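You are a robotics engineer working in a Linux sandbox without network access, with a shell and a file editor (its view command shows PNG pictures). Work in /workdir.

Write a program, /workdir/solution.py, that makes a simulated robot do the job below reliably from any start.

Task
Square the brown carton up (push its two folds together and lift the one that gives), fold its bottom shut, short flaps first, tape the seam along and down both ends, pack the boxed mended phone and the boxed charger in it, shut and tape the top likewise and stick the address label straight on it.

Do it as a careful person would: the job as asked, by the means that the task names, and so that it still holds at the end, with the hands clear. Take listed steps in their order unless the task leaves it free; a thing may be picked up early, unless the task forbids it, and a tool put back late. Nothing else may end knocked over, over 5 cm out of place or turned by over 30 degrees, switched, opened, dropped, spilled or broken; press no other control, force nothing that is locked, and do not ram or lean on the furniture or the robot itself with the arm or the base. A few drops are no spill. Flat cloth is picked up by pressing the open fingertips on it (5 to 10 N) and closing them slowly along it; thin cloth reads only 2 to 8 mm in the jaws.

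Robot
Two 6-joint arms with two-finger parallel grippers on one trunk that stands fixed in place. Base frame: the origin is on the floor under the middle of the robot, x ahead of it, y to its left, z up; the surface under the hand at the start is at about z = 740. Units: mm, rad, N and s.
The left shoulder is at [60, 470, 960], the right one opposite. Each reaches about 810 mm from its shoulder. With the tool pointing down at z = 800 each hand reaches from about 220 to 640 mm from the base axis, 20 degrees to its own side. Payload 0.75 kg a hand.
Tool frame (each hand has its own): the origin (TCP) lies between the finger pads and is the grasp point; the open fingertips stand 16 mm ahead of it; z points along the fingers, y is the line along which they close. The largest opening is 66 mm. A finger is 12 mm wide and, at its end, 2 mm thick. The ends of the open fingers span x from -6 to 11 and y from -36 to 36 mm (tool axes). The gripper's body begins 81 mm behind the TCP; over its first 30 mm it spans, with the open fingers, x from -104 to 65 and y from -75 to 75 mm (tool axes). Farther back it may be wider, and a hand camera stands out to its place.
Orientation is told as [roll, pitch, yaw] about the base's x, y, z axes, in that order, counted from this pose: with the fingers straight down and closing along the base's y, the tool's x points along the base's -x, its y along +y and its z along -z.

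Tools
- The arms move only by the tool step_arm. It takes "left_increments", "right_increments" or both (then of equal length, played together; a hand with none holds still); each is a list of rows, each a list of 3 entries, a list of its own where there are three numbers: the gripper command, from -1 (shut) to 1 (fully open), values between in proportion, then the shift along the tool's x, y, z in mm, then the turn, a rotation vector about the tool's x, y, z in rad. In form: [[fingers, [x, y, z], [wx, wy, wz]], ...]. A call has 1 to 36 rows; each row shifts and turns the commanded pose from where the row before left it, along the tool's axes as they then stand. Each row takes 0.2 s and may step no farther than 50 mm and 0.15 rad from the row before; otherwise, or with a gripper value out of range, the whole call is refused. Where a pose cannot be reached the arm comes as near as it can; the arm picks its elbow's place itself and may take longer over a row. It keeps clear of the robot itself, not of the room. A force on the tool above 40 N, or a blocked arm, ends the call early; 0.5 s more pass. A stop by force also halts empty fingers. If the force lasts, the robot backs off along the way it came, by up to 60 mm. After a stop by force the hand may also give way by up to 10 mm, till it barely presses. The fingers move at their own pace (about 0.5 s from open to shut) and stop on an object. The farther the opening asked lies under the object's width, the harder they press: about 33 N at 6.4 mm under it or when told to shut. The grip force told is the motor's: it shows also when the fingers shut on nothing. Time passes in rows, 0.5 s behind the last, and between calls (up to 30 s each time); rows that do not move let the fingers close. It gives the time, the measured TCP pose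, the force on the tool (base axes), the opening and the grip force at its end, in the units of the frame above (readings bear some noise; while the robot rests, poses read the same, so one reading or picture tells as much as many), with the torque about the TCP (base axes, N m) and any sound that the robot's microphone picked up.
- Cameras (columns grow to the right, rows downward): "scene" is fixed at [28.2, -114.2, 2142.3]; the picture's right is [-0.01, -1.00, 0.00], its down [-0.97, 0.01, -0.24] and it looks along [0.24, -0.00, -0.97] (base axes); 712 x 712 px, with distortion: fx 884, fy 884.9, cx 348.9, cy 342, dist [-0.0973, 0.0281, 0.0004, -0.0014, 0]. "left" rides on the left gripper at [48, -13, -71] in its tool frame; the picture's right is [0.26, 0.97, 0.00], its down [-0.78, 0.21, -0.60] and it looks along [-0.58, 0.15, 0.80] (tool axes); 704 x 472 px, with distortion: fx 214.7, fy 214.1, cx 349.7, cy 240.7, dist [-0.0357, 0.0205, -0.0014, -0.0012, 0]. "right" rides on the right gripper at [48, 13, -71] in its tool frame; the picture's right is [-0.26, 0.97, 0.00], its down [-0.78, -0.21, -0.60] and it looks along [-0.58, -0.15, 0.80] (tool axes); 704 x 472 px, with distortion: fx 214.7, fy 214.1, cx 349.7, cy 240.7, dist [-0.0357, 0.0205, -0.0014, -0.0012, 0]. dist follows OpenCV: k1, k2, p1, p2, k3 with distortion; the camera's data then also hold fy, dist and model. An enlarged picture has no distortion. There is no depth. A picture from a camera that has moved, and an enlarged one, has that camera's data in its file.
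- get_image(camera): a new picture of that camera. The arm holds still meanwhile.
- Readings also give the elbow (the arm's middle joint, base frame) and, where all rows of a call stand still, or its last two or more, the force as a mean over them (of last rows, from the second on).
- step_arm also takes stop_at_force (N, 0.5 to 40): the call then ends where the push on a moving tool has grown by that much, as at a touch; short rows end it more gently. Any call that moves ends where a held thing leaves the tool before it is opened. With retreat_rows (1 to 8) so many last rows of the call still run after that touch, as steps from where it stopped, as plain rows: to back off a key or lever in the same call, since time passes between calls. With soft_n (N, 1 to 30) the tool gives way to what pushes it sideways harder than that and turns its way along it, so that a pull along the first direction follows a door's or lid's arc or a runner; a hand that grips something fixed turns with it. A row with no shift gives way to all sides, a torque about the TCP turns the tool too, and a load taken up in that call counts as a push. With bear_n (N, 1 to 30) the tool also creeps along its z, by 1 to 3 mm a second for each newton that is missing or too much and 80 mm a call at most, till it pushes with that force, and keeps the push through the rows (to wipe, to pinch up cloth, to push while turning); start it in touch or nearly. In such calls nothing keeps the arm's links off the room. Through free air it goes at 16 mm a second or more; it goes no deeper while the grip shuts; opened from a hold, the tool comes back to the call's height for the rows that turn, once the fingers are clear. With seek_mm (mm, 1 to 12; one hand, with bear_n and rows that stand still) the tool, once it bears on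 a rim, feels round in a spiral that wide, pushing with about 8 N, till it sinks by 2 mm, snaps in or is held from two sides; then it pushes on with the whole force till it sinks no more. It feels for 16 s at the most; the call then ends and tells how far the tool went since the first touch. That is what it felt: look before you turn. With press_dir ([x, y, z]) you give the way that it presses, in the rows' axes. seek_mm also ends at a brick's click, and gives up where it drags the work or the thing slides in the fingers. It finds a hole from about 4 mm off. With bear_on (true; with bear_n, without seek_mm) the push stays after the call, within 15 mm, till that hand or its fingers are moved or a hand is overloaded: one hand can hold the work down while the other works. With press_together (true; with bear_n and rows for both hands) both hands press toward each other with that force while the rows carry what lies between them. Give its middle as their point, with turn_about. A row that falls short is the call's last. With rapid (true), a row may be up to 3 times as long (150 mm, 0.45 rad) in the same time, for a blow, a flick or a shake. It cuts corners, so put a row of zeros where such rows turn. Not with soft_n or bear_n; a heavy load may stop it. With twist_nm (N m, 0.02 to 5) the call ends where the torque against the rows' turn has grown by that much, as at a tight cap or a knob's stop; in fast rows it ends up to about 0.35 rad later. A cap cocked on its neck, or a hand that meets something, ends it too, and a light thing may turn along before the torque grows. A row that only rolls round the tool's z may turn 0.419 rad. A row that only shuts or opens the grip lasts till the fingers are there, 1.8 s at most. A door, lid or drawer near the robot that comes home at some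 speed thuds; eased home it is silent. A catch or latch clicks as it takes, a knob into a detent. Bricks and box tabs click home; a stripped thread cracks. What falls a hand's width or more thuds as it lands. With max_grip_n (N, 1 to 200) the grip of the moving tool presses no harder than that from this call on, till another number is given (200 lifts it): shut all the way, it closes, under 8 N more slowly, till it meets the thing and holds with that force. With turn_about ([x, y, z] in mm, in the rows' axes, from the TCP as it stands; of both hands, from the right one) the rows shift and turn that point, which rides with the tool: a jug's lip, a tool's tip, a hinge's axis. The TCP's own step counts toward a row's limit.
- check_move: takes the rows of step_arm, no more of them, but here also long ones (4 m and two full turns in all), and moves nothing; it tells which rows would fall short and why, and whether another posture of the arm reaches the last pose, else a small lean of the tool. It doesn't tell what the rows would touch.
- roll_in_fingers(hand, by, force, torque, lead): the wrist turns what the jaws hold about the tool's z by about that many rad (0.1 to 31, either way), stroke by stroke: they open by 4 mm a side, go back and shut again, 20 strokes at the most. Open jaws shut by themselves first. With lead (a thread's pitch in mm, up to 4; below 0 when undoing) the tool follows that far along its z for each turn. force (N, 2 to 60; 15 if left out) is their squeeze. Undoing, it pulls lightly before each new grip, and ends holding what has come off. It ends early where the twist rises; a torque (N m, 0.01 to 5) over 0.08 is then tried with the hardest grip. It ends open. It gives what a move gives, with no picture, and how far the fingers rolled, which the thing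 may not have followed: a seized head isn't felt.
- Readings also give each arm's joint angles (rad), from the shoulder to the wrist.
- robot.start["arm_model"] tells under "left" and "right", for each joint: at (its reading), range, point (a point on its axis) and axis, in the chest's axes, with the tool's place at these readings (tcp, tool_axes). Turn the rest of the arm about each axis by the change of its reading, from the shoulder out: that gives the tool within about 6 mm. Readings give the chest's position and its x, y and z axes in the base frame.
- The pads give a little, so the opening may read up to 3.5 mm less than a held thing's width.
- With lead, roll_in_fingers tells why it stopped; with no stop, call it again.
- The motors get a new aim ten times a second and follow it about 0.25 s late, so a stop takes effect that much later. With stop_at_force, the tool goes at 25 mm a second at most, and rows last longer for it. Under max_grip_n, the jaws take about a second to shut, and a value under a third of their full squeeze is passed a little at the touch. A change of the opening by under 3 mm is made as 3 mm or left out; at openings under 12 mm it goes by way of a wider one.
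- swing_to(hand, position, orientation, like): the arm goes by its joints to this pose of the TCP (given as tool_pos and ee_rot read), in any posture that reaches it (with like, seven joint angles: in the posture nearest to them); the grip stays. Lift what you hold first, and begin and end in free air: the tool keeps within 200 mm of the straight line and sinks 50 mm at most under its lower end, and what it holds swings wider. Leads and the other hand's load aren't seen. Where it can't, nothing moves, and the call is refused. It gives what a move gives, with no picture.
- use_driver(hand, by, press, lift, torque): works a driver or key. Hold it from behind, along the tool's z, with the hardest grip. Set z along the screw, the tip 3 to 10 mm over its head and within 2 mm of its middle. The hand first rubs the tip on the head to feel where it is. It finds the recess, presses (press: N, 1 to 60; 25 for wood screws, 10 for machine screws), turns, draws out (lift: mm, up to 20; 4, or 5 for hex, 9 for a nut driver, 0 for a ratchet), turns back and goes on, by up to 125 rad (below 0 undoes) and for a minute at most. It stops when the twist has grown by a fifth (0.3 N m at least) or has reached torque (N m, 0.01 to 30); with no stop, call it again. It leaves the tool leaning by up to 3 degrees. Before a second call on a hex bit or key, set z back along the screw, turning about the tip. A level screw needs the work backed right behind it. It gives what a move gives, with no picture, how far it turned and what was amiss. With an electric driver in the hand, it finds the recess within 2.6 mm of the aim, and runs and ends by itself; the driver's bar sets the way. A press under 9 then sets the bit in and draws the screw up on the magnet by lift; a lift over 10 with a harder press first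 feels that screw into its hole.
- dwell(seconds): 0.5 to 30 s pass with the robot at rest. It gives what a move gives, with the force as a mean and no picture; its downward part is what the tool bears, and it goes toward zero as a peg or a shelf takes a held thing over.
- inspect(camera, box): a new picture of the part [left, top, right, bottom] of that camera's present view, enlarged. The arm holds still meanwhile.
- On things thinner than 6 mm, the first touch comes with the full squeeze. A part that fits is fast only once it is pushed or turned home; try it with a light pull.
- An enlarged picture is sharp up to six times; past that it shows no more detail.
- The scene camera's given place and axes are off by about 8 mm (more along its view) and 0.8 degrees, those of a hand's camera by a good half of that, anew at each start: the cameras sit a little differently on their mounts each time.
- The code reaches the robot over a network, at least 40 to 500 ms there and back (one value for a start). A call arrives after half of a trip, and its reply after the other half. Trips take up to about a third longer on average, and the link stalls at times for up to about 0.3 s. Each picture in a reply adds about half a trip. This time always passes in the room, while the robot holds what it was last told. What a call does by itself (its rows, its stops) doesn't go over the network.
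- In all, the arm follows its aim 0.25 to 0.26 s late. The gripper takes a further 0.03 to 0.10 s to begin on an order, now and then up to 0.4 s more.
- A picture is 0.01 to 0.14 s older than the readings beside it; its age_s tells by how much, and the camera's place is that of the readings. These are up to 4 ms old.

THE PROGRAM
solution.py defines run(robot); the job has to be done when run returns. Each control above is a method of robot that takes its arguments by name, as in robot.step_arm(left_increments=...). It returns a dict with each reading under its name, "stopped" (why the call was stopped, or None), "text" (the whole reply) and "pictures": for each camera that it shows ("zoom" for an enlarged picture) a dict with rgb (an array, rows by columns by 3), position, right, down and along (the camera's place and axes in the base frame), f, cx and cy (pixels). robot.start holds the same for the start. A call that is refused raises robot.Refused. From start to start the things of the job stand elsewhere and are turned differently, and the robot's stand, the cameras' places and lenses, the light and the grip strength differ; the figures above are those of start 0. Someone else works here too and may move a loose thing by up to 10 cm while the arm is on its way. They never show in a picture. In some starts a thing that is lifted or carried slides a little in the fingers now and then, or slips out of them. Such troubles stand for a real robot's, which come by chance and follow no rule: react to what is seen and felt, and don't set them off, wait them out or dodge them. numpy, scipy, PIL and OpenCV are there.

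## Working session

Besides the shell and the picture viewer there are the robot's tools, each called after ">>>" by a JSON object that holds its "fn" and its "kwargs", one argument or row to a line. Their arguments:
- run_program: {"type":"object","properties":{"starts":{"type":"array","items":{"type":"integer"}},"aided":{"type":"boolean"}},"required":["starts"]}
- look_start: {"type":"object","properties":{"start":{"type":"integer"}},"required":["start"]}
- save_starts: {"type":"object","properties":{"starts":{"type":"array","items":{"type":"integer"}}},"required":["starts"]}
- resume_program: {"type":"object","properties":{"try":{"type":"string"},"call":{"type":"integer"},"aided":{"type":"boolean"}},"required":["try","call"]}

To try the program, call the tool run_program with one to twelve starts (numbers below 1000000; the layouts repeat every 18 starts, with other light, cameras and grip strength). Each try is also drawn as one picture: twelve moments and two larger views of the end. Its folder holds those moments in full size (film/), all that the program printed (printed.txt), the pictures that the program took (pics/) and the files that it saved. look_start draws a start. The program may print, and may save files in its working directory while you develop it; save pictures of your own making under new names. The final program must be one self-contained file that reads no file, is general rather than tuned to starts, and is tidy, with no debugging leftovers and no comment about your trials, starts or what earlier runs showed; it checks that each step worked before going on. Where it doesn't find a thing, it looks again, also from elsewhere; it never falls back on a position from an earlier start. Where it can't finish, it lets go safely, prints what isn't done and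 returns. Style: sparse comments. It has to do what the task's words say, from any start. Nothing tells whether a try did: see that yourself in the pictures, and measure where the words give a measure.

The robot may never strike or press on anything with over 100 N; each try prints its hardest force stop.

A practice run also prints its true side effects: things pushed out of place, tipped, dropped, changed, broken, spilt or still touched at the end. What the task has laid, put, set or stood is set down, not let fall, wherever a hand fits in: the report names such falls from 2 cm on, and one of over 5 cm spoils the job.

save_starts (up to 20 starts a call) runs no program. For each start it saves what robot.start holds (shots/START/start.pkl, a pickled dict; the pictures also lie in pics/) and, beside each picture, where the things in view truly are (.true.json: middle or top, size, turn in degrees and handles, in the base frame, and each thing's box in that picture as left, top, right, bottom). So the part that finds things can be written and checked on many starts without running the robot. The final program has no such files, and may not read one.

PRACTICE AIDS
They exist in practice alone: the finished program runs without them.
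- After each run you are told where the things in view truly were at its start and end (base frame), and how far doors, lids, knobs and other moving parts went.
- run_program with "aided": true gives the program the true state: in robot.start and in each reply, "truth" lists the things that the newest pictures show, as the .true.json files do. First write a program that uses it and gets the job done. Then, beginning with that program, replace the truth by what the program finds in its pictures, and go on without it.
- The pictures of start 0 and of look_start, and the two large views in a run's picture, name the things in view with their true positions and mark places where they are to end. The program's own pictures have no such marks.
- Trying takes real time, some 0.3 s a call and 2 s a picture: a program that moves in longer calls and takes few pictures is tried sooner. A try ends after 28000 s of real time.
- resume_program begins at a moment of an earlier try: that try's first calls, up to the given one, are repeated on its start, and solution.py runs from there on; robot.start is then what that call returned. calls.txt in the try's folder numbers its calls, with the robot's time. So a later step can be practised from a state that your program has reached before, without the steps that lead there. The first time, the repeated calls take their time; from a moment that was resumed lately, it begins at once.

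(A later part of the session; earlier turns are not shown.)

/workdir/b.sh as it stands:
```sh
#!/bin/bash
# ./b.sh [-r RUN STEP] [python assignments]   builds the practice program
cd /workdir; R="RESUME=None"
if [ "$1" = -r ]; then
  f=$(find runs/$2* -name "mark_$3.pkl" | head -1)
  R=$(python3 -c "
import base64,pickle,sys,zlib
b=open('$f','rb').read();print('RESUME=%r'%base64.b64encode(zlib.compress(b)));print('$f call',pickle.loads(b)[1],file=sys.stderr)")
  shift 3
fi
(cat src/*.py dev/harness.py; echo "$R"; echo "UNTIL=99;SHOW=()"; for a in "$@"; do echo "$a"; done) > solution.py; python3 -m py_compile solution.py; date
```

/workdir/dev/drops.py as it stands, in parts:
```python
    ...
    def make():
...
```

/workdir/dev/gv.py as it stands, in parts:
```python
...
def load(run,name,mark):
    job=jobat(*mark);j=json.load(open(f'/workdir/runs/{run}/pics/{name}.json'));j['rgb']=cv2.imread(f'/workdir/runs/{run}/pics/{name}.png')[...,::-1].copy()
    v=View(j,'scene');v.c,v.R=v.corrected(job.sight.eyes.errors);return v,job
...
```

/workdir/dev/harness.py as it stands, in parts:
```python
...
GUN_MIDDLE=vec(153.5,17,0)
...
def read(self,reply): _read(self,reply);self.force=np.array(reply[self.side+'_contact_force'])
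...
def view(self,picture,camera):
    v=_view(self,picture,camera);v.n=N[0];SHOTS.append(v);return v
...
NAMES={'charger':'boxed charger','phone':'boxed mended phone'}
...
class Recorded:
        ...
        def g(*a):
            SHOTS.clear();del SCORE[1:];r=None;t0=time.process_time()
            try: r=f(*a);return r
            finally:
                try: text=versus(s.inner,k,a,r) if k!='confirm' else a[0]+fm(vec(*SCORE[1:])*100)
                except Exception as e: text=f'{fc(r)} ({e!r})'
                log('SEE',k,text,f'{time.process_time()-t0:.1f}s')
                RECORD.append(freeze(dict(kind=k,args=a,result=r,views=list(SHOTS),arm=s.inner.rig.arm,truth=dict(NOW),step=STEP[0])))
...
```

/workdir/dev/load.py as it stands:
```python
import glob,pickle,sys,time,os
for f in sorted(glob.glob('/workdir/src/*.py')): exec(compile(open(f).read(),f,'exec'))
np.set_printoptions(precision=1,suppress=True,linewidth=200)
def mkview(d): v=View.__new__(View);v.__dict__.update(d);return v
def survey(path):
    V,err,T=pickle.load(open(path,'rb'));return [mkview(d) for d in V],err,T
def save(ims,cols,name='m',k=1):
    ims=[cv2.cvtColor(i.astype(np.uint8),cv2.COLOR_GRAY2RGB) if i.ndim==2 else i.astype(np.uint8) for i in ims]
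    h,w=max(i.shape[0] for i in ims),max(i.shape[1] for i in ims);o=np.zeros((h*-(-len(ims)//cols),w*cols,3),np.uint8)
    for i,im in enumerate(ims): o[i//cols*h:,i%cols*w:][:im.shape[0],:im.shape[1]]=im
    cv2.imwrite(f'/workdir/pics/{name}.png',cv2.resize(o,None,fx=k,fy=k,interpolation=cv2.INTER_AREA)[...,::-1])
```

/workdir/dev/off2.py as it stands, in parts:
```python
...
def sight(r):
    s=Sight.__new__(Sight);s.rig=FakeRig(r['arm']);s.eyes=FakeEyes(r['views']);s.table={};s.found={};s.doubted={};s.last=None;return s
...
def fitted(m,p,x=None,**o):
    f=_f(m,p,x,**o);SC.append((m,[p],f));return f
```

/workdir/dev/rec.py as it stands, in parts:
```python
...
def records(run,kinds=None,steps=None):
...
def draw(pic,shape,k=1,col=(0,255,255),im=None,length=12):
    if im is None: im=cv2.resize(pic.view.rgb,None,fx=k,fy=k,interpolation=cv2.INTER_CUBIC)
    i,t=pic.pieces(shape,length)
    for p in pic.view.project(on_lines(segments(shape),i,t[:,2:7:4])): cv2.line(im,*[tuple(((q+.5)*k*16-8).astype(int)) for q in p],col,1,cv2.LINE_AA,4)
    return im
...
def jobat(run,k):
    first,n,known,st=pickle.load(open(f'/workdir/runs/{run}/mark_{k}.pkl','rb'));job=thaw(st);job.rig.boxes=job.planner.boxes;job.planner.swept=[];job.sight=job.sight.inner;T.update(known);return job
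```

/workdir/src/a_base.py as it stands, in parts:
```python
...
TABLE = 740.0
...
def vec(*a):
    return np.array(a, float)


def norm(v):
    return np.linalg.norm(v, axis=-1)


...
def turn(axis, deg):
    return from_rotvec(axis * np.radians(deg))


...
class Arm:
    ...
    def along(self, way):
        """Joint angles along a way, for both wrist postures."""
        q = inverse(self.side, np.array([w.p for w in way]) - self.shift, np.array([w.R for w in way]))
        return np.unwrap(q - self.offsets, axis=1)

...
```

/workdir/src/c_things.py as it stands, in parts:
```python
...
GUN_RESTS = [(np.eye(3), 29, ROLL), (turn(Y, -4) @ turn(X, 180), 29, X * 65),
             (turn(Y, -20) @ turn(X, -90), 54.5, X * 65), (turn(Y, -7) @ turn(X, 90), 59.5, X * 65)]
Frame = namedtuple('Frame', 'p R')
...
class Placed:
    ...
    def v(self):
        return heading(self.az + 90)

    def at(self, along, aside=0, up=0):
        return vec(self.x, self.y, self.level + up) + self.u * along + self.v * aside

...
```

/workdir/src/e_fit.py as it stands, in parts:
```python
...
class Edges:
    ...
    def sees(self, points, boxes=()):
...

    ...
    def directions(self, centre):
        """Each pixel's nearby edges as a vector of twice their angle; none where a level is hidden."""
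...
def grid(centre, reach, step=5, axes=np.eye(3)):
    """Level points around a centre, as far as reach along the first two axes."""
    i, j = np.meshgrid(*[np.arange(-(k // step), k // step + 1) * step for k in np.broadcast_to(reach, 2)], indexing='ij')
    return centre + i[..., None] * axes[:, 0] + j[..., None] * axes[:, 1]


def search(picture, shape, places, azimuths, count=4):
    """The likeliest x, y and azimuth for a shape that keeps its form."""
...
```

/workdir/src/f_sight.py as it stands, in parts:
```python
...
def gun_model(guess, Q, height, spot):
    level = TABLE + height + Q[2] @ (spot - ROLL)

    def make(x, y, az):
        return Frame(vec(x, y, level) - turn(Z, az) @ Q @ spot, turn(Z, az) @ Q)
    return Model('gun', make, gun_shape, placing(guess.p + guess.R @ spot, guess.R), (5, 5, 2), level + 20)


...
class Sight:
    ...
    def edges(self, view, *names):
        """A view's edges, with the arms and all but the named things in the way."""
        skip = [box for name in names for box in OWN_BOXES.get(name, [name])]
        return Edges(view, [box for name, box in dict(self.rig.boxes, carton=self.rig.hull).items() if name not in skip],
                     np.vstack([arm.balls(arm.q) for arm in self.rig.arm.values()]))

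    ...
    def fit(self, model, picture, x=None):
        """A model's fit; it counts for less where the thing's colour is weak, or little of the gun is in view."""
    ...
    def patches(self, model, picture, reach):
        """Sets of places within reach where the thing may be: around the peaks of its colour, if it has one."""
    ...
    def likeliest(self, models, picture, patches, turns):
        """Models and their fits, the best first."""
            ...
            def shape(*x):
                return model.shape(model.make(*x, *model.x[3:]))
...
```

View /workdir/pics/m.png

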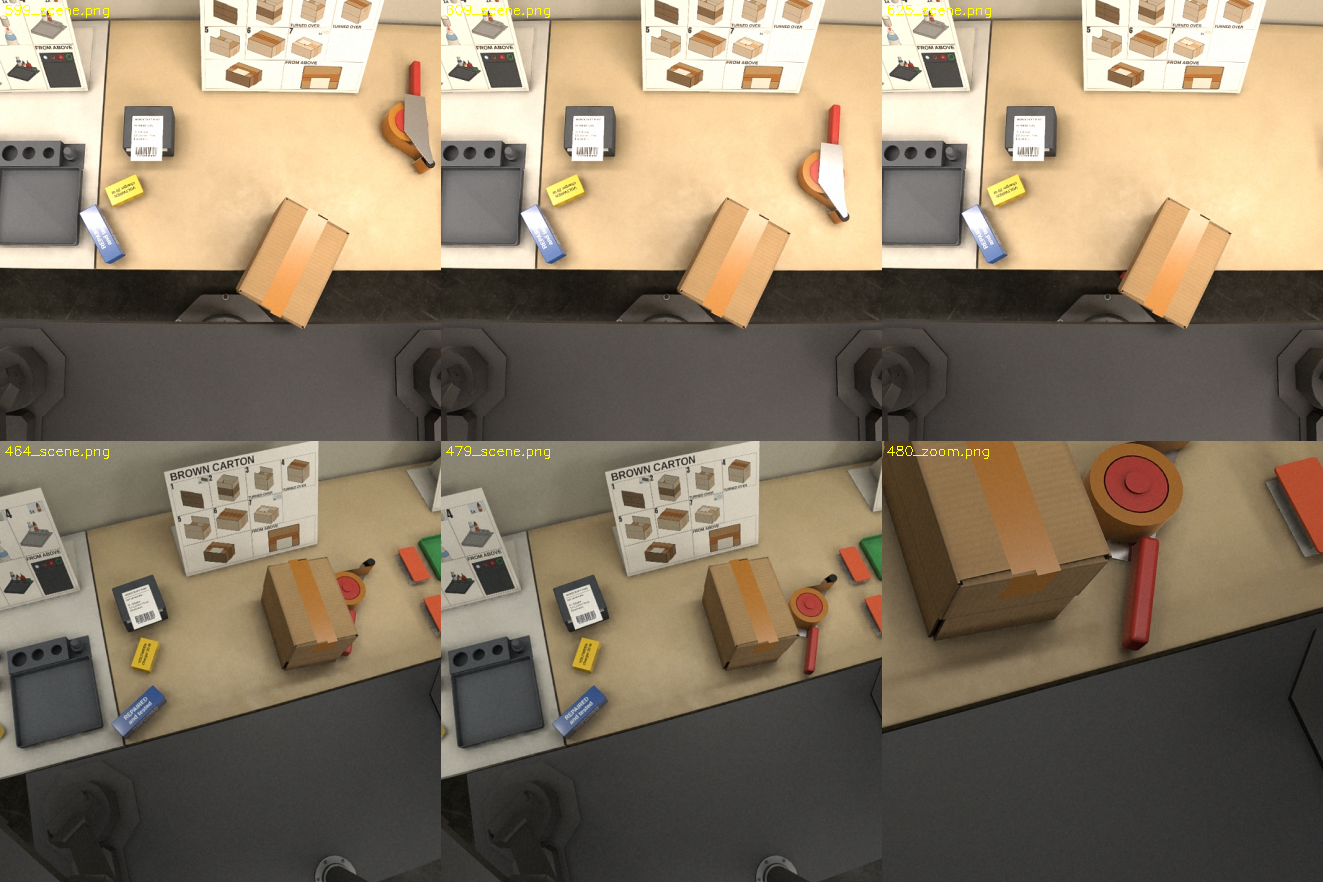

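```bash
cd /workdir/dev && cat rec.py | head -40; cat > gunfit.py <<'E'
exec(open('off2.py').read())
import sys
rs=[r for r in records('110_start56',['gun'],range(10,11))]
for i,r in enumerate(rs): print(i,None if r['result'] is None else (r['result'].p+r['result'].R@GUN_MIDDLE).round(),[(v.camera,int(v.f[0])) for v in r['views']],r['truth'].get('red tape gun',{}).get('centre'))
E
python3 gunfit.py
```

```text
exec(open('/workdir/dev/load.py').read())
OFFLINE=True;_k=(Rig.call,Rig.play,Eyes.view,run)
exec(open('/workdir/dev/harness.py').read())
Rig.call,Rig.play,Eyes.view,run=_k
def records(run,kinds=None,steps=None):
    d=glob.glob(f'/workdir/runs/{run}')[0];out=[]
    import json
    files=[(int(os.path.basename(f).split('_')[0]),f[:-4]+'png',json.load(open(f))) for f in glob.glob(d+'/pics/*.json') if 'true' not in f];files.sort(key=lambda k:k[0]);last=[0]
    def find(v):
        c=[(n,f) for n,f,j in files if n>last[0] and norm(vec(*j['position'])-v.told[0])<.06 and abs(j['f']-v.f[0])<.06 and abs(j['cx']-.5-v.middle[0])<.06 and abs(j['cy']-.5-v.middle[1])<.06]
        last[0]=c[0][0];return c[0][1]
    for i,f in enumerate(pickle.load(open(d+'/record.pkl','rb'))):
        r=thaw(f);r['i']=i;r['run']=os.path.basename(d)
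        for v in r['views']: v.path=find(v)
        if kinds and f[0]['kind'] not in kinds or steps is not None and f[0]['step'] not in steps: continue
        for v in r['views']: v.rgb=cv2.imread(v.path)[...,::-1].copy()
        out.append(r)
    return out
RUNS=['064_start1','064_start7']+[f'065_start{k}' for k in (0,2,4,5,6,8,10)]
def draw(pic,shape,k=1,col=(0,255,255),im=None,length=12):
    if im is None: im=cv2.resize(pic.view.rgb,None,fx=k,fy=k,interpolation=cv2.INTER_CUBIC)
    i,t=pic.pieces(shape,length)
    for p in pic.view.project(on_lines(segments(shape),i,t[:,2:7:4])): cv2.line(im,*[tuple(((q+.5)*k*16-8).astype(int)) for q in p],col,1,cv2.LINE_AA,4)
    return im
def model(c):
    if isinstance(c,Lying): return lying_shape,list(c),(6,6,2,4)
    return (lambda *x:standing_shape(c.level,*x)),[c.x,c.y,c.az,c.skew,*c.shorts,*c.longs],(6,6,2,2,6,6,6,6)
def jobat(run,k):
    first,n,known,st=pickle.load(open(f'/workdir/runs/{run}/mark_{k}.pkl','rb'));job=thaw(st);job.rig.boxes=job.planner.boxes;job.planner.swept=[];job.sight=job.sight.inner;T.update(known);return job
0 [ 419. -365.  769.] [('scene', 1569)] None
1 [ 413. -294.  769.] [('scene', 1569), ('scene', 622), ('scene', 1613), ('right', 214), ('right', 278)] [415.0, -294.0, 769.0]
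2 None [('scene', 1544), ('scene', 622), ('scene', 1453), ('right', 214), ('right', 332), ('left', 214), ('left', 633), ('left', 214), ('left', 469), ('right', 214), ('right', 376), ('right', 214), ('right', 289)] [350.0, -332.0, 769.0]
3 [ 199. -248.  766.] [('scene', 1544), ('scene', 622), ('scene', 1453)] None
4 [ 350. -383.  769.] [('scene', 1566), ('scene', 622), ('scene', 1564)] [352.0, -385.0, 769.0]
5 [ 377. -375.  769.] [('scene', 1566), ('scene', 622), ('scene', 1562)] None
```

```bash
cd /workdir/dev && cat > gunfit.py <<'E'
exec(open('off2.py').read())
job=jobat('110_start56',10)
rs=records('110_start56',['gun'],range(10,11))
r=rs[2];s=sight(r);s.rig.boxes=dict(job.rig.boxes);s.rig.hull=job.rig.hull
true=Frame(vec(350,-332,769)-turn(Z,-29)@GUN_MIDDLE,turn(Z,-29))
ims=[]
s.table['scene']=None
pic=s.edges(r['views'][1],'gun');points=grid(vec(410,-130,TABLE),(110,280),10);s.table['scene']=np.median(pic.at(points[pic.sees(points)]),0)
models=[gun_model(rs[1]['result'],*rest) for rest in GUN_RESTS]
for k in (1,2,3,4):
    v=r['views'][k];pic=s.edges(v,'gun');m=gun_model(true,*GUN_RESTS[0]);f=s.fit(m,pic)
    print(k,v.camera,'true fit',f.x.round(),m.x,round(f.score,2),round(f.weight,1),'raw',round(fitted(m,pic).score,2))
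    if k in(1,3):
        t=time.time();found=s.likeliest(models,pic,lambda model:s.patches(model,pic,(500,500)),np.arange(0,360,3))
        print([(models.index(a),b.x.round(),round(b.score,2),round(b.weight)) for a,b in found[:5]],time.time()-t)
        print([ (len(p),p.mean(0).round()) for p in s.patches(models[0],pic,(500,500))])
    ims.append(cv2.resize(draw(pic,m.shape(m.make(*f.x))),(600,int(600*v.size[1]/v.size[0]))))
H=max(i.shape[0] for i in ims);ims=[np.pad(i,((0,H-i.shape[0]),(0,0),(0,0))) for i in ims]
cv2.imwrite('/workdir/pics/m.png',np.vstack([np.hstack(ims[:2]),np.hstack(ims[2:])])[...,::-1])
E
python3 gunfit.py
```

```text
1 scene true fit [ 385. -341.  -30.] (np.float64(386.28690589280495), np.float64(-341.82397377473677), np.float64(-29.000000000000004)) 0.7 57.7 raw 0.7
[(1, array([ 267., -308.,  150.]), np.float64(0.33), 16), (3, array([ 308., -538.,  176.]), np.float64(0.28), 12), (1, array([ 247., -297.,  150.]), np.float64(0.21), 11), (3, array([ 486., -538.,  177.]), np.float64(0.2), 13), (1, array([ 281., -316.,  149.]), np.float64(0.2), 11)] 13.786023378372192
[(315, array([ 387., -343.,  789.])), (360, array([ 263., -297.,  789.])), (442, array([ 477., -535.,  789.])), (239, array([ 331., -527.,  789.]))]
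2 scene true fit [ 386. -342.  -30.] (np.float64(386.28690589280495), np.float64(-341.82397377473677), np.float64(-29.000000000000004)) 0.62 48.9 raw 0.62
3 right true fit [ 384. -340.  -30.] (np.float64(386.28690589280495), np.float64(-341.82397377473677), np.float64(-29.000000000000004)) 0.0 29.8 raw 0.64
[(3, array([ 485., -555.,  176.]), np.float64(0.08), 6), (3, array([ 486., -540.,  177.]), np.float64(0.08), 6), (2, array([ 471., -528.,  166.]), np.float64(0.06), 5), (1, array([ 491., -552.,  177.]), np.float64(0.05), 4), (2, array([ 485., -528.,  165.]), np.float64(0.05), 4)] 6.579776287078857
[(327, array([ 385., -338.,  789.])), (421, array([ 479., -540.,  789.]))]
4 right true fit [ 384. -340.  -30.] (np.float64(386.28690589280495), np.float64(-341.82397377473677), np.float64(-29.000000000000004)) 0.0 32.6 raw 0.66
```

View /workdir/pics/m.png

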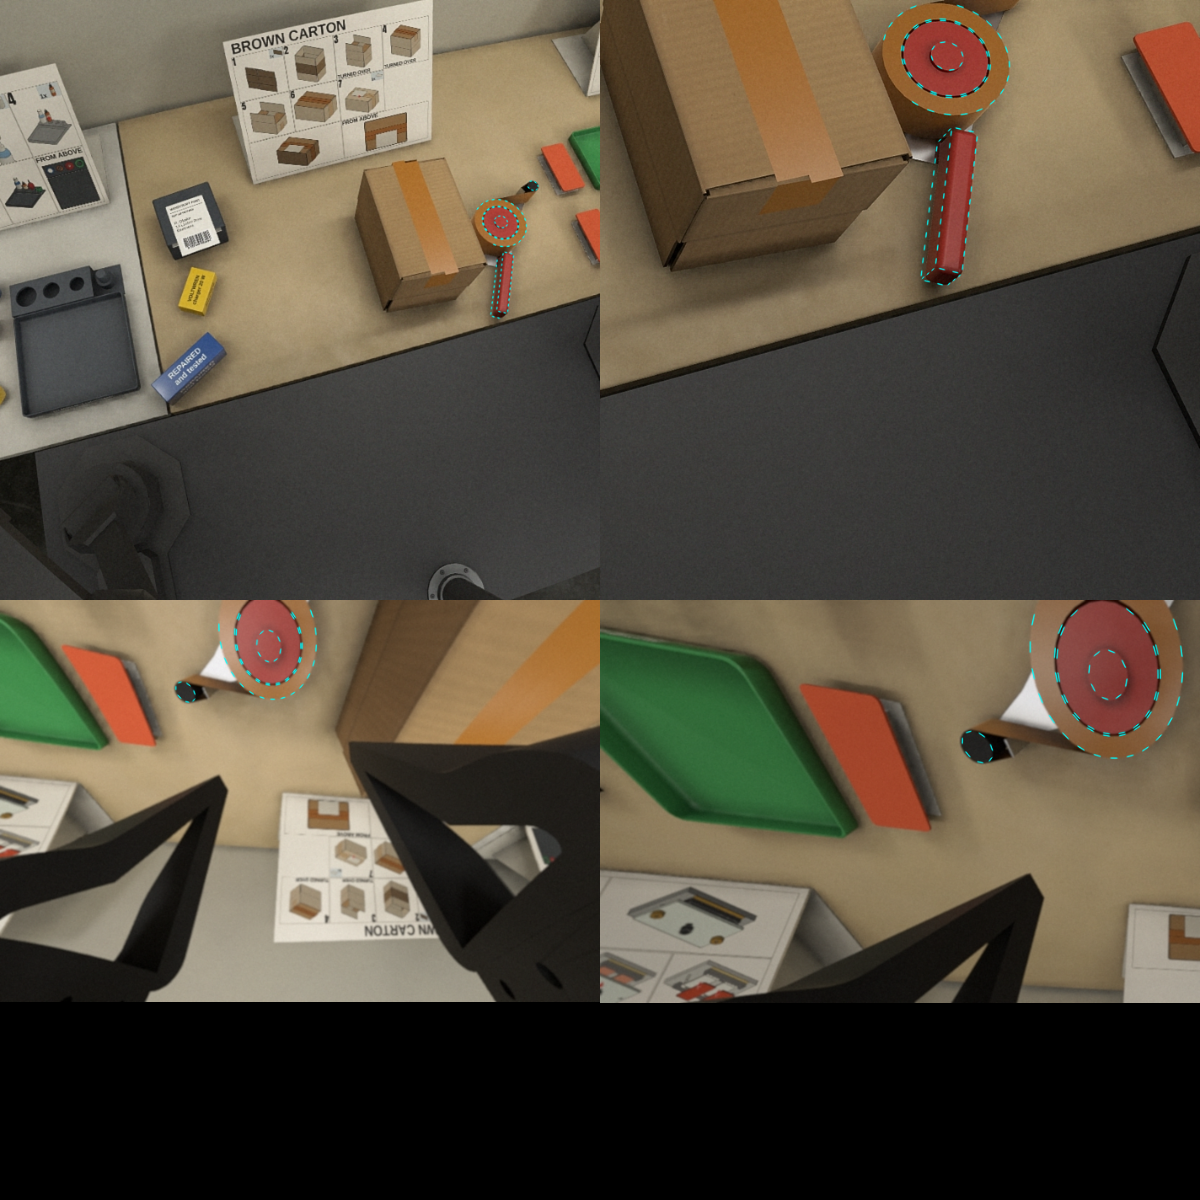

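```bash
cd /workdir && grep -n "^def search" -A42 src/e_fit.py; grep -n "^class Edges" -A75 src/e_fit.py
```

```text
149:def search(picture, shape, places, azimuths, count=4):
150-    """The likeliest x, y and azimuth for a shape that keeps its form."""
151-    view, centre = picture.view, np.median(places, 0)
152-    field = picture.directions(centre)
153-    found = []
154-    for az in azimuths:
155-        placed = shape(*centre[:2], az)
156-        index, t = picture.pieces(placed, 12)
157-        if len(index) > 10:
158-            ends = on_lines(segments(placed), index, t[:, 3:6:2])[::len(index) // 100 + 1]
159-            dx, dy = unit(np.diff(view.project(ends), axis=1)[:, 0]).T
160-            along = (sample(field, view.project(ends.mean(1) + (places - centre)[:, None]))
161-                     * np.c_[dy * dy - dx * dx, -2 * dx * dy])
162-            scores = along.sum(2).mean(1)
163-            found += [(scores[k], *places[k, :2], az) for k in np.argsort(-scores)[:25]]
164-    out = []
165-    for _, *x in sorted(found, reverse=True):
166-        if len(out) < count and all(norm((vec(*x) - other) * (1, 1, 1.5)) > 18 for other in out):
167-            out.append(x)
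168-    return out
53:class Edges:
54-    """The edges in a view, but for those behind the given boxes and balls."""
55-
56-    def __init__(self, view, boxes=(), balls=()):
57-        self.view, self.image = view, tones(view.rgb)
58-        self.boxes, self.balls = list(boxes), [ball for ball in balls if norm(ball[:3] - view.c) > ball[3] + 5]
59-
60-    def sees(self, points, boxes=()):
61-        return (self.view.inside(self.view.project(points), 4)
62-                & ~hidden(points, self.view.c, self.boxes + list(boxes), self.balls))
63-
64-    def at(self, points):
65-        return sample(self.image, self.view.project(points))
66-
67-    def pieces(self, shape, length):
68-        """The shape's edges in short pieces: the segment and the stretch of it for each one that is in view."""
69-        lines = segments(shape)
70-        counts = np.round(norm(lines[:, 1] - lines[:, 0]) / length + 0.1).astype(int)
71-        index = np.repeat(np.arange(len(lines)), counts)
72-        t = (np.concatenate([np.arange(n) for n in counts])[:, None] + np.linspace(0.1, 0.9, 9)) / counts[index, None]
73-        points = on_lines(lines, index, t[:, ::4])
74-        pixels = self.view.project(points)
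75-        seen = self.sees(points, shape.boxes).all(1) & (norm(pixels[:, 2] - pixels[:, 0]) > 4)
76-        if len(shape.boxes) > 1:
77-            seen &= (gaps_to(shape.boxes, np.c_[points[:, 1], np.zeros(len(t))][:, None]) < 0.5).sum(1) < 2
78-        return index[seen], t[seen]
79-
80-    def peaks(self, pixels, normals, reach):
81-        """Offsets and strengths of the edges that run along each piece."""
82-        offsets = np.arange(-16, 17)
83-        profile = sample(self.image, pixels[:, :, None] + normals[:, None, None] * offsets[:, None]).mean(1)
84-        slope = norm(profile[:, 2:] - profile[:, :-2]) / 2
85-        before, here, after = slope[:, :-2], slope[:, 1:-1], slope[:, 2:]
86-        faint = FAINT ** 2 + (3 * np.percentile(slope, 30, axis=1, keepdims=True)) ** 2
87-        strength = (here > before) * (here >= after) * (abs(offsets[2:-2]) <= reach) * here ** 2 / (here ** 2 + faint)
88-        places = offsets[2:-2] + np.clip((after - before) / (4 * here - 2 * after - 2 * before + 1e-9), -0.5, 0.5)
89-        best = np.argsort(-strength, 1)[:, :8]
90-        return np.take_along_axis(places, best, 1), np.take_along_axis(strength, best, 1)
91-
92-    def linearised(self, shapes, index, t, reach):
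93-        """Per piece: how it shifts from the first shape to the others, and the edges near it."""
94-        pixels = self.view.project(on_lines(segments(shapes[0]), index, t))
95-        normals = unit(pixels[:, -1] - pixels[:, 0]) @ [[0, 1], [-1, 0]]
96-        shifts = [((self.view.project(on_lines(segments(shape), index, t[:, 4:5]))[:, 0] - pixels[:, 4]) * normals).sum(1)
97-                  for shape in shapes[1:]]
98-        return np.array(shifts).reshape(-1, len(index)).T, *self.peaks(pixels, normals, reach)
99-
100-    def directions(self, centre):
101-        """Each pixel's nearby edges as a vector of twice their angle; none where a level is hidden."""
102-        scale, level = self.view.f[0] / norm(self.view.c - centre), grid(centre, 450, 6)
103-        dy, dx = np.gradient(cv2.GaussianBlur(self.image, (0, 0), 1), axis=(0, 1))
104-        energy = cv2.GaussianBlur((dx * dx + dy * dy).sum(-1), (0, 0), 3) + (FAINT / 2) ** 2
105-        for pixel in self.view.project(level[hidden(level, self.view.c, self.boxes, self.balls)]).astype(int):
106-            cv2.circle(energy, pixel.tolist(), int(16 * scale + 1), 1e9, -1)
107-        return cv2.GaussianBlur(np.dstack([(dx * dx - dy * dy).sum(-1), 2 * (dx * dy).sum(-1)]) / energy[..., None],
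108-                                (0, 0), 2.5 * scale)
109-
110-
111-def on_lines(lines, index, t):
112-    return lines[index, None, 0] + (lines[index, None, 1] - lines[index, None, 0]) * t[..., None]
113-
114-
115-def refine(picture, shape, x, spread, rounds=((14, 2.5), (8, 1.5), (5, 0.9)), length=12, guess=None):
116-    """The parameters near x at which the shape's edges best lie on those of the picture."""
117-    random, spread = np.random.default_rng(0), vec(*spread)
118-    x, guess = vec(*x), vec(*x if guess is None else guess)
119-    for reach, width in rounds:
120-        shapes = [shape(*x + dx) for dx in np.vstack([0 * x, np.diag(spread * 0.05)])]
121-        index, t = picture.pieces(shapes[0], length)
122-        if not len(index):
123-            return Fit(x, 0)
124-        J, places, strengths = picture.linearised(shapes, index, t, reach)
125-        offsets = np.arange(-4 * reach - 4, 4 * reach + 5) / 4
126-        table = (strengths[..., None] * np.exp(-0.5 * ((offsets - places[..., None]) / width) ** 2)).max(1)
127-        table[:, [0, -1]] = 0
128-
```

```bash
cd /workdir/dev && cat >> gunfit.py <<'E'
pic=s.edges(r['views'][1],'gun');m=models[0]
for places in s.patches(m,pic,(500,500))[:2]:
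    out=search(pic,lambda *x:m.shape(m.make(*x)),places,m.x[2]+np.arange(0,360,3))
    print(np.round(out),[(f.x.round(),round(f.score,2)) for f in [s.fit(m,pic,x) for x in out]])
F=pic.directions(vec(386,-342,789));im=np.dstack([128+200*F[...,0],128+200*F[...,1],norm(F)*300]).clip(0,255).astype(np.uint8)
cv2.imwrite('/workdir/pics/m.png',cv2.resize(np.hstack([im[180:420,450:712],pic.view.rgb[180:420,450:712,::-1]]),None,fx=2.2,fy=2.2))
print(s.rig.hull,s.rig.boxes.keys())
E
python3 gunfit.py | tail -5
```

```text
 [ 264. -273.  269.]
 [ 234. -253.  257.]] [(array([ 252., -263.,  261.]), np.float64(0.01)), (array([ 236., -254.,  119.]), np.float64(0.04)), (array([ 266., -271.,  266.]), np.float64(0.01)), (array([ 237., -254.,  257.]), np.float64(0.0))]
Box(centre=array([ 381.7, -150.4,  830. ]), R=array([[ 1., -0.,  0.],
       [ 0.,  1.,  0.],
       [ 0.,  0.,  1.]]), half=array([113.6,  78.6,  90.1])) dict_keys(['platform', 'leaflet', 'feeder', 'label', 'gun', 'roll', 'charger', 'phone'])
```

View /workdir/pics/m.png

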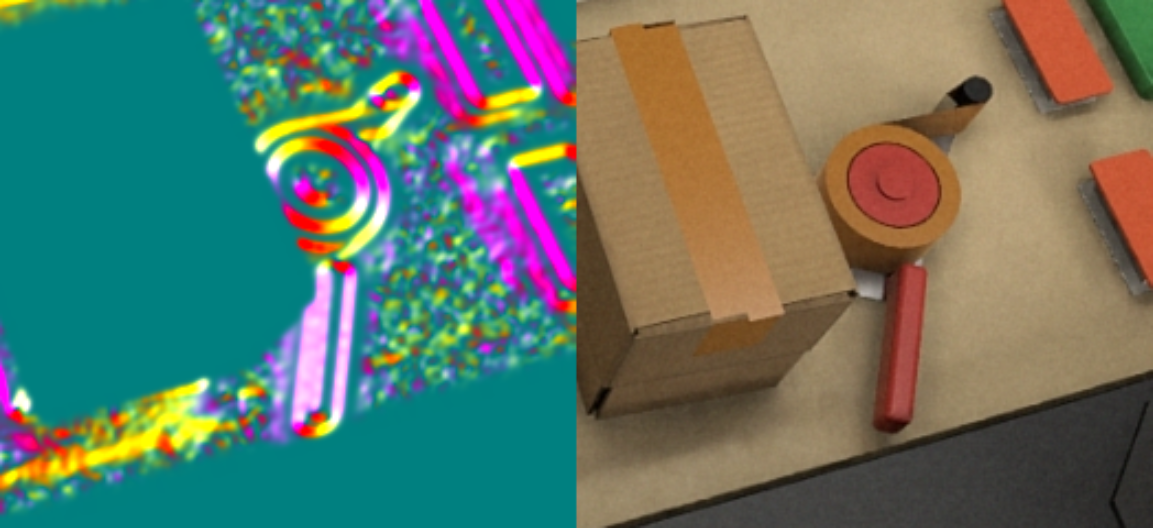

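```bash
cd /workdir && python3 - <<'E'
import sys
sys.path.insert(0,'dev'); from sub import sub
sub("scores = along.sum(2).mean(1)","scores = along.sum(2).mean(1) * len(index) ** 0.5")
E
cd dev && cat > regress.py <<'E'
exec(open('off2.py').read())
import sys
kind=sys.argv[1]
for run in sys.argv[2:]:
  for d in sorted(glob.glob(f'/workdir/runs/{run}')):
    run=os.path.basename(d)
    if not os.path.exists(d+'/record.pkl'): continue
    raw=pickle.load(open(d+'/record.pkl','rb'))
    steps={f[0]['step'] for f in raw}
    try: rs=records(run,[kind])
    except Exception as e: print(run,'skip',e);continue
    for r in rs:
        if len(r['views'])<3: continue
        name='red tape gun' if kind=='gun' else NAMES[r['args'][0]]
        t=r['truth'].get(name)
        if not t: continue
        if kind=='gun' and abs(t['yaw']-10)<3 and t['tilt']<5: continue
        marks=sorted(int(f.split('_')[-1][:-4]) for f in glob.glob(d+'/mark_*.pkl'))
        job=jobat(run,max([k for k in marks if k<=r['step']+(r['step'] in(7,17))] or marks[:1]))
        s=sight(r);s.rig.boxes=dict(job.rig.boxes);s.rig.hull=job.rig.hull
        try: g=getattr(s,kind)(*r['args'])
        except Failed: print(run,r['i'],'NOT FOUND; was',r['result'] is not None,t['centre'],t['tilt']);continue
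        mid=(lambda g:g.p+g.R@GUN_MIDDLE) if kind=='gun' else (lambda g:g.centre)
        was=None if r['result'] is None else round(norm((mid(r['result'])-t['centre'])[:2]))
        print(run,r['i'],'err',round(norm((mid(g)-t['centre'])[:2])),'was',was,'sc',round(s.found['gun' if kind=='gun' else r['args'][0]][1],2),'tilt',t['tilt'],flush=True)
E
(OMP_NUM_THREADS=1 timeout 550 python3 regress.py gun '110_*' '107_*' '101_*' '100_*' '098_start3[034]' > /tmp/g.txt 2>&1 &) ; OMP_NUM_THREADS=1 timeout 550 python3 regress.py item '103_*' '104_*' > /tmp/i.txt 2>&1; sleep 60; cat /tmp/g.txt /tmp/i.txt | cut -c1-120
```

```text
Traceback (most recent call last):
  File "/workdir/dev/regress.py", line 21, in <module>
    try: g=getattr(s,kind)(*r['args'])
           ~~~~~~~~~~~~~~~^^^^^^^^^^^^
  File "/workdir/src/f_sight.py", line 297, in gun
    return self.find([gun_model(guess, *rest) for rest in rests], (500, 500), np.arange(0, 360, 3))
           ~~~~~~~~~^^^^^^^^^^^^^^^^^^^^^^^^^^^^^^^^^^^^^^^^^^^^^^^^^^^^^^^^^^^^^^^^^^^^^^^^^^^^^^^
  File "/workdir/src/f_sight.py", line 234, in find
    fit = self.fit(models[0], self.close_up(models[0], models[0].x))
  File "/workdir/src/f_sight.py", line 204, in fit
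    share = self.colour(model.name, picture, points).sum() / FULL_COLOUR / max(picture.sees(points).sum(), len(CORE) / 4
            ~~~~~~~~~~~^^^^^^^^^^^^^^^^^^^^^^^^^^^^^
  File "/workdir/src/f_sight.py", line 194, in colour
    table = self.table.get(picture.view.camera, self.table['scene'])
                                                ~~~~~~~~~~^^^^^^^^^
KeyError: 'scene'
Traceback (most recent call last):
  File "/workdir/dev/regress.py", line 21, in <module>
    try: g=getattr(s,kind)(*r['args'])
           ~~~~~~~~~~~~~~~^^^^^^^^^^^^
  File "/workdir/src/f_sight.py", line 294, in item
    return self.find(item_models(name, guess, TABLE), (350, 600), np.arange(0, 180, 6))
           ~~~~~~~~~^^^^^^^^^^^^^^^^^^^^^^^^^^^^^^^^^^^^^^^^^^^^^^^^^^^^^^^^^^^^^^^^^^^
  File "/workdir/src/f_sight.py", line 234, in find
    fit = self.fit(models[0], self.close_up(models[0], models[0].x))
  File "/workdir/src/f_sight.py", line 204, in fit
    share = self.colour(model.name, picture, points).sum() / FULL_COLOUR / max(picture.sees(points).sum(), len(CORE) / 4
            ~~~~~~~~~~~^^^^^^^^^^^^^^^^^^^^^^^^^^^^^
  File "/workdir/src/f_sight.py", line 194, in colour
    table = self.table.get(picture.view.camera, self.table['scene'])
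                                                ~~~~~~~~~~^^^^^^^^^
KeyError: 'scene'
```

```bash
cd /workdir/dev && sed -i 's/s.rig.hull=job.rig.hull$/s.rig.hull=job.rig.hull;s.table=dict(job.sight.table)/' regress.py && (OMP_NUM_THREADS=1 timeout 500 python3 regress.py gun '110_*' '107_*' '101_*' '100_*' '098_start3[034]' > /tmp/g.txt 2>&1 & OMP_NUM_THREADS=1 timeout 500 python3 regress.py item '103_*' '104_*' > /tmp/i.txt 2>&1; wait); cat /tmp/g.txt /tmp/i.txt | cut -c1-120
```

```text
  [elsewhere]  [elsewhere]  [elsewhere]  [elsewhere]  [elsewhere]110_start56 56 NOT FOUND; was True [415.0, -294.0, 769.
110_start56 58 err 1 was None sc 0.54 tilt 0
110_start56 61 err 3 was 3 sc 0.53 tilt 0
107_start101 4 err 10 was 10 sc 0.46 tilt 90
107_start101 6 err 9 was 9 sc 0.56 tilt 174
101_start34 11 err 3 was 3 sc 0.42 tilt 90
101_start34 13 err 4 was 4 sc 0.4 tilt 90
101_start34 17 err 3 was 3 sc 0.67 tilt 0
098_start30 100 err 9 was 7 sc 0.47 tilt 176
098_start34 46 err 3 was 3 sc 0.58 tilt 0
103_start35 4 err 3 was 3 sc 0.57 tilt 0
103_start35 61 err 3 was 3 sc 0.44 tilt 0
103_start36 3 err 8 was 8 sc 0.65 tilt 0
  [elsewhere]  [elsewhere]  [elsewhere]  [elsewhere]  [elsewhere]103_start37 2 NOT FOUND; was True [375.0, 31.0, 755.0] 
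103_start38 3 err 1 was 1 sc 0.64 tilt 0
103_start38 9 err 1 was 1 sc 0.72 tilt 0
103_start39 2 err 2 was 2 sc 0.4 tilt 0
103_start39 48 err 3 was 3 sc 0.38 tilt 0
  [elsewhere]  [elsewhere]  [elsewhere]  [elsewhere]  [elsewhere]103_start39 52 NOT FOUND; was True [478.0, 281.0, 755.0
103_start40 5 err 3 was 3 sc 0.52 tilt 0
103_start40 49 err 3 was 3 sc 0.52 tilt 0
103_start42 4 err 1 was 2 sc 0.52 tilt 0
  [elsewhere]  [elsewhere]  [elsewhere]  [elsewhere]  [elsewhere]103_start42 8 NOT FOUND; was True [271.0, 182.0, 755.0]
103_start42 9 err 2 was 2 sc 0.52 tilt 0
  [elsewhere]  [elsewhere]  [elsewhere]  [elsewhere]  [elsewhere]103_start42 10 NOT FOUND; was True [271.0, 182.0, 755.0
103_start42 12 err 2 was 2 sc 0.52 tilt 0
  [elsewhere]  [elsewhere]  [elsewhere]  [elsewhere]  [elsewhere]103_start42 13 NOT FOUND; was True [271.0, 182.0, 755.0
  [elsewhere]  [elsewhere]  [elsewhere]  [elsewhere]  [elsewhere]103_start42 16 NOT FOUND; was False [273.0, 182.0, 755.
103_start42 17 err 9 was 10 sc 0.61 tilt 0
103_start42 20 err 2 was 2 sc 0.54 tilt 0
  [elsewhere]  [elsewhere]  [elsewhere]  [elsewhere]  [elsewhere]103_start42 21 NOT FOUND; was True [272.0, 187.0, 755.0
103_start42 26 err 2 was 2 sc 0.53 tilt 0
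  [elsewhere]  [elsewhere]  [elsewhere]  [elsewhere]  [elsewhere]103_start42 27 NOT FOUND; was True [272.0, 187.0, 755.0
103_start43 3 err 3 was 3 sc 0.59 tilt 0
103_start43 6 err 3 was 3 sc 0.55 tilt 0
103_start43 9 err 3 was 3 sc 0.63 tilt 0
103_start43 65 err 3 was 3 sc 0.51 tilt 0
103_start44 1 err 4 was 4 sc 0.49 tilt 0
103_start44 4 err 6 was 6 sc 0.51 tilt 0
103_start44 5 err 5 was 5 sc 0.49 tilt 0
  [elsewhere]  [elsewhere]  [elsewhere]  [elsewhere]  [elsewhere]103_start44 8 NOT FOUND; was True [273.0, 167.0, 755.0]
  [elsewhere]  [elsewhere]  [elsewhere]  [elsewhere]  [elsewhere]103_start44 52 NOT FOUND; was True [273.0, 167.0, 755.0
103_start45 61 err 6 was 6 sc 0.51 tilt 0
104_start42 4 err 2 was 2 sc 0.53 tilt 0
  [elsewhere]  [elsewhere]  [elsewhere]  [elsewhere]  [elsewhere]104_start42 8 NOT FOUND; was True [271.0, 183.0, 755.0]
  [elsewhere]  [elsewhere]  [elsewhere]  [elsewhere]  [elsewhere]104_start42 52 NOT FOUND; was True [271.0, 183.0, 755.0
104_start47 3 err 4 was 4 sc 0.7 tilt 0
104_start48 4 err 4 was 4 sc 0.53 tilt 0
104_start48 7 err 4 was 4 sc 0.62 tilt 0
104_start48 77 err 5 was 5 sc 0.53 tilt 0
104_start49 3 err 3 was 3 sc 0.7 tilt 0
104_start49 6 err 3 was 3 sc 0.56 tilt 0
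104_start49 65 err 3 was 2 sc 0.49 tilt 0
104_start51 4 err 3 was 3 sc 0.51 tilt 0
  [elsewhere]  [elsewhere]  [elsewhere]  [elsewhere]  [elsewhere]104_start51 5 NOT FOUND; was True [419.0, 203.0, 755.0]
104_start51 7 err 2 was 2 sc 0.46 tilt 0
  [elsewhere]  [elsewhere]  [elsewhere]  [elsewhere]  [elsewhere]104_start51 10 NOT FOUND; was True [449.0, 375.0, 759.0
  [elsewhere]  [elsewhere]  [elsewhere]  [elsewhere]  [elsewhere]104_start51 54 NOT FOUND; was True [449.0, 375.0, 759.0
104_start51 63 err 3 was 3 sc 0.52 tilt 0
104_start52 4 err 3 was 3 sc 0.55 tilt 0
104_start52 7 err 3 was 3 sc 0.69 tilt 0
104_start52 65 err 3 was 3 sc 0.57 tilt 0
104_start53 3 err 2 was 2 sc 0.76 tilt 0
```

```bash
cd /workdir/dev && python3 - <<'E'
import pickle,re
for line in open('/tmp/g.txt').readlines()+open('/tmp/i.txt').readlines():
    m=re.search(r'(\d+_start\d+) (\d+) NOT FOUND',line)
    if m:
        root,objs=pickle.load(open(f'/workdir/runs/{m[1]}/record.pkl','rb'))[int(m[2])]
        print(m[1],m[2],''.join(objs[v[1]]['camera'][0] for v in root['views']),end=' | ')
E
cd /workdir; ./b.sh
```

```text
110_start56 56 sssrr | 103_start37 2 sssll | 103_start39 52 sssll | 103_start42 8 sss | 103_start42 10 sss | 103_start42 13 sss | 103_start42 16 sssllllllrrrr | 103_start42 21 sss | 103_start42 27 sss | 103_start44 8 sssll | 103_start44 52 sssll | 104_start42 8 sssll | 104_start42 52 sssll | 104_start51 5 sss | 104_start51 10 sssll | 104_start51 54 sssll | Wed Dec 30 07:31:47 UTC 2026
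```

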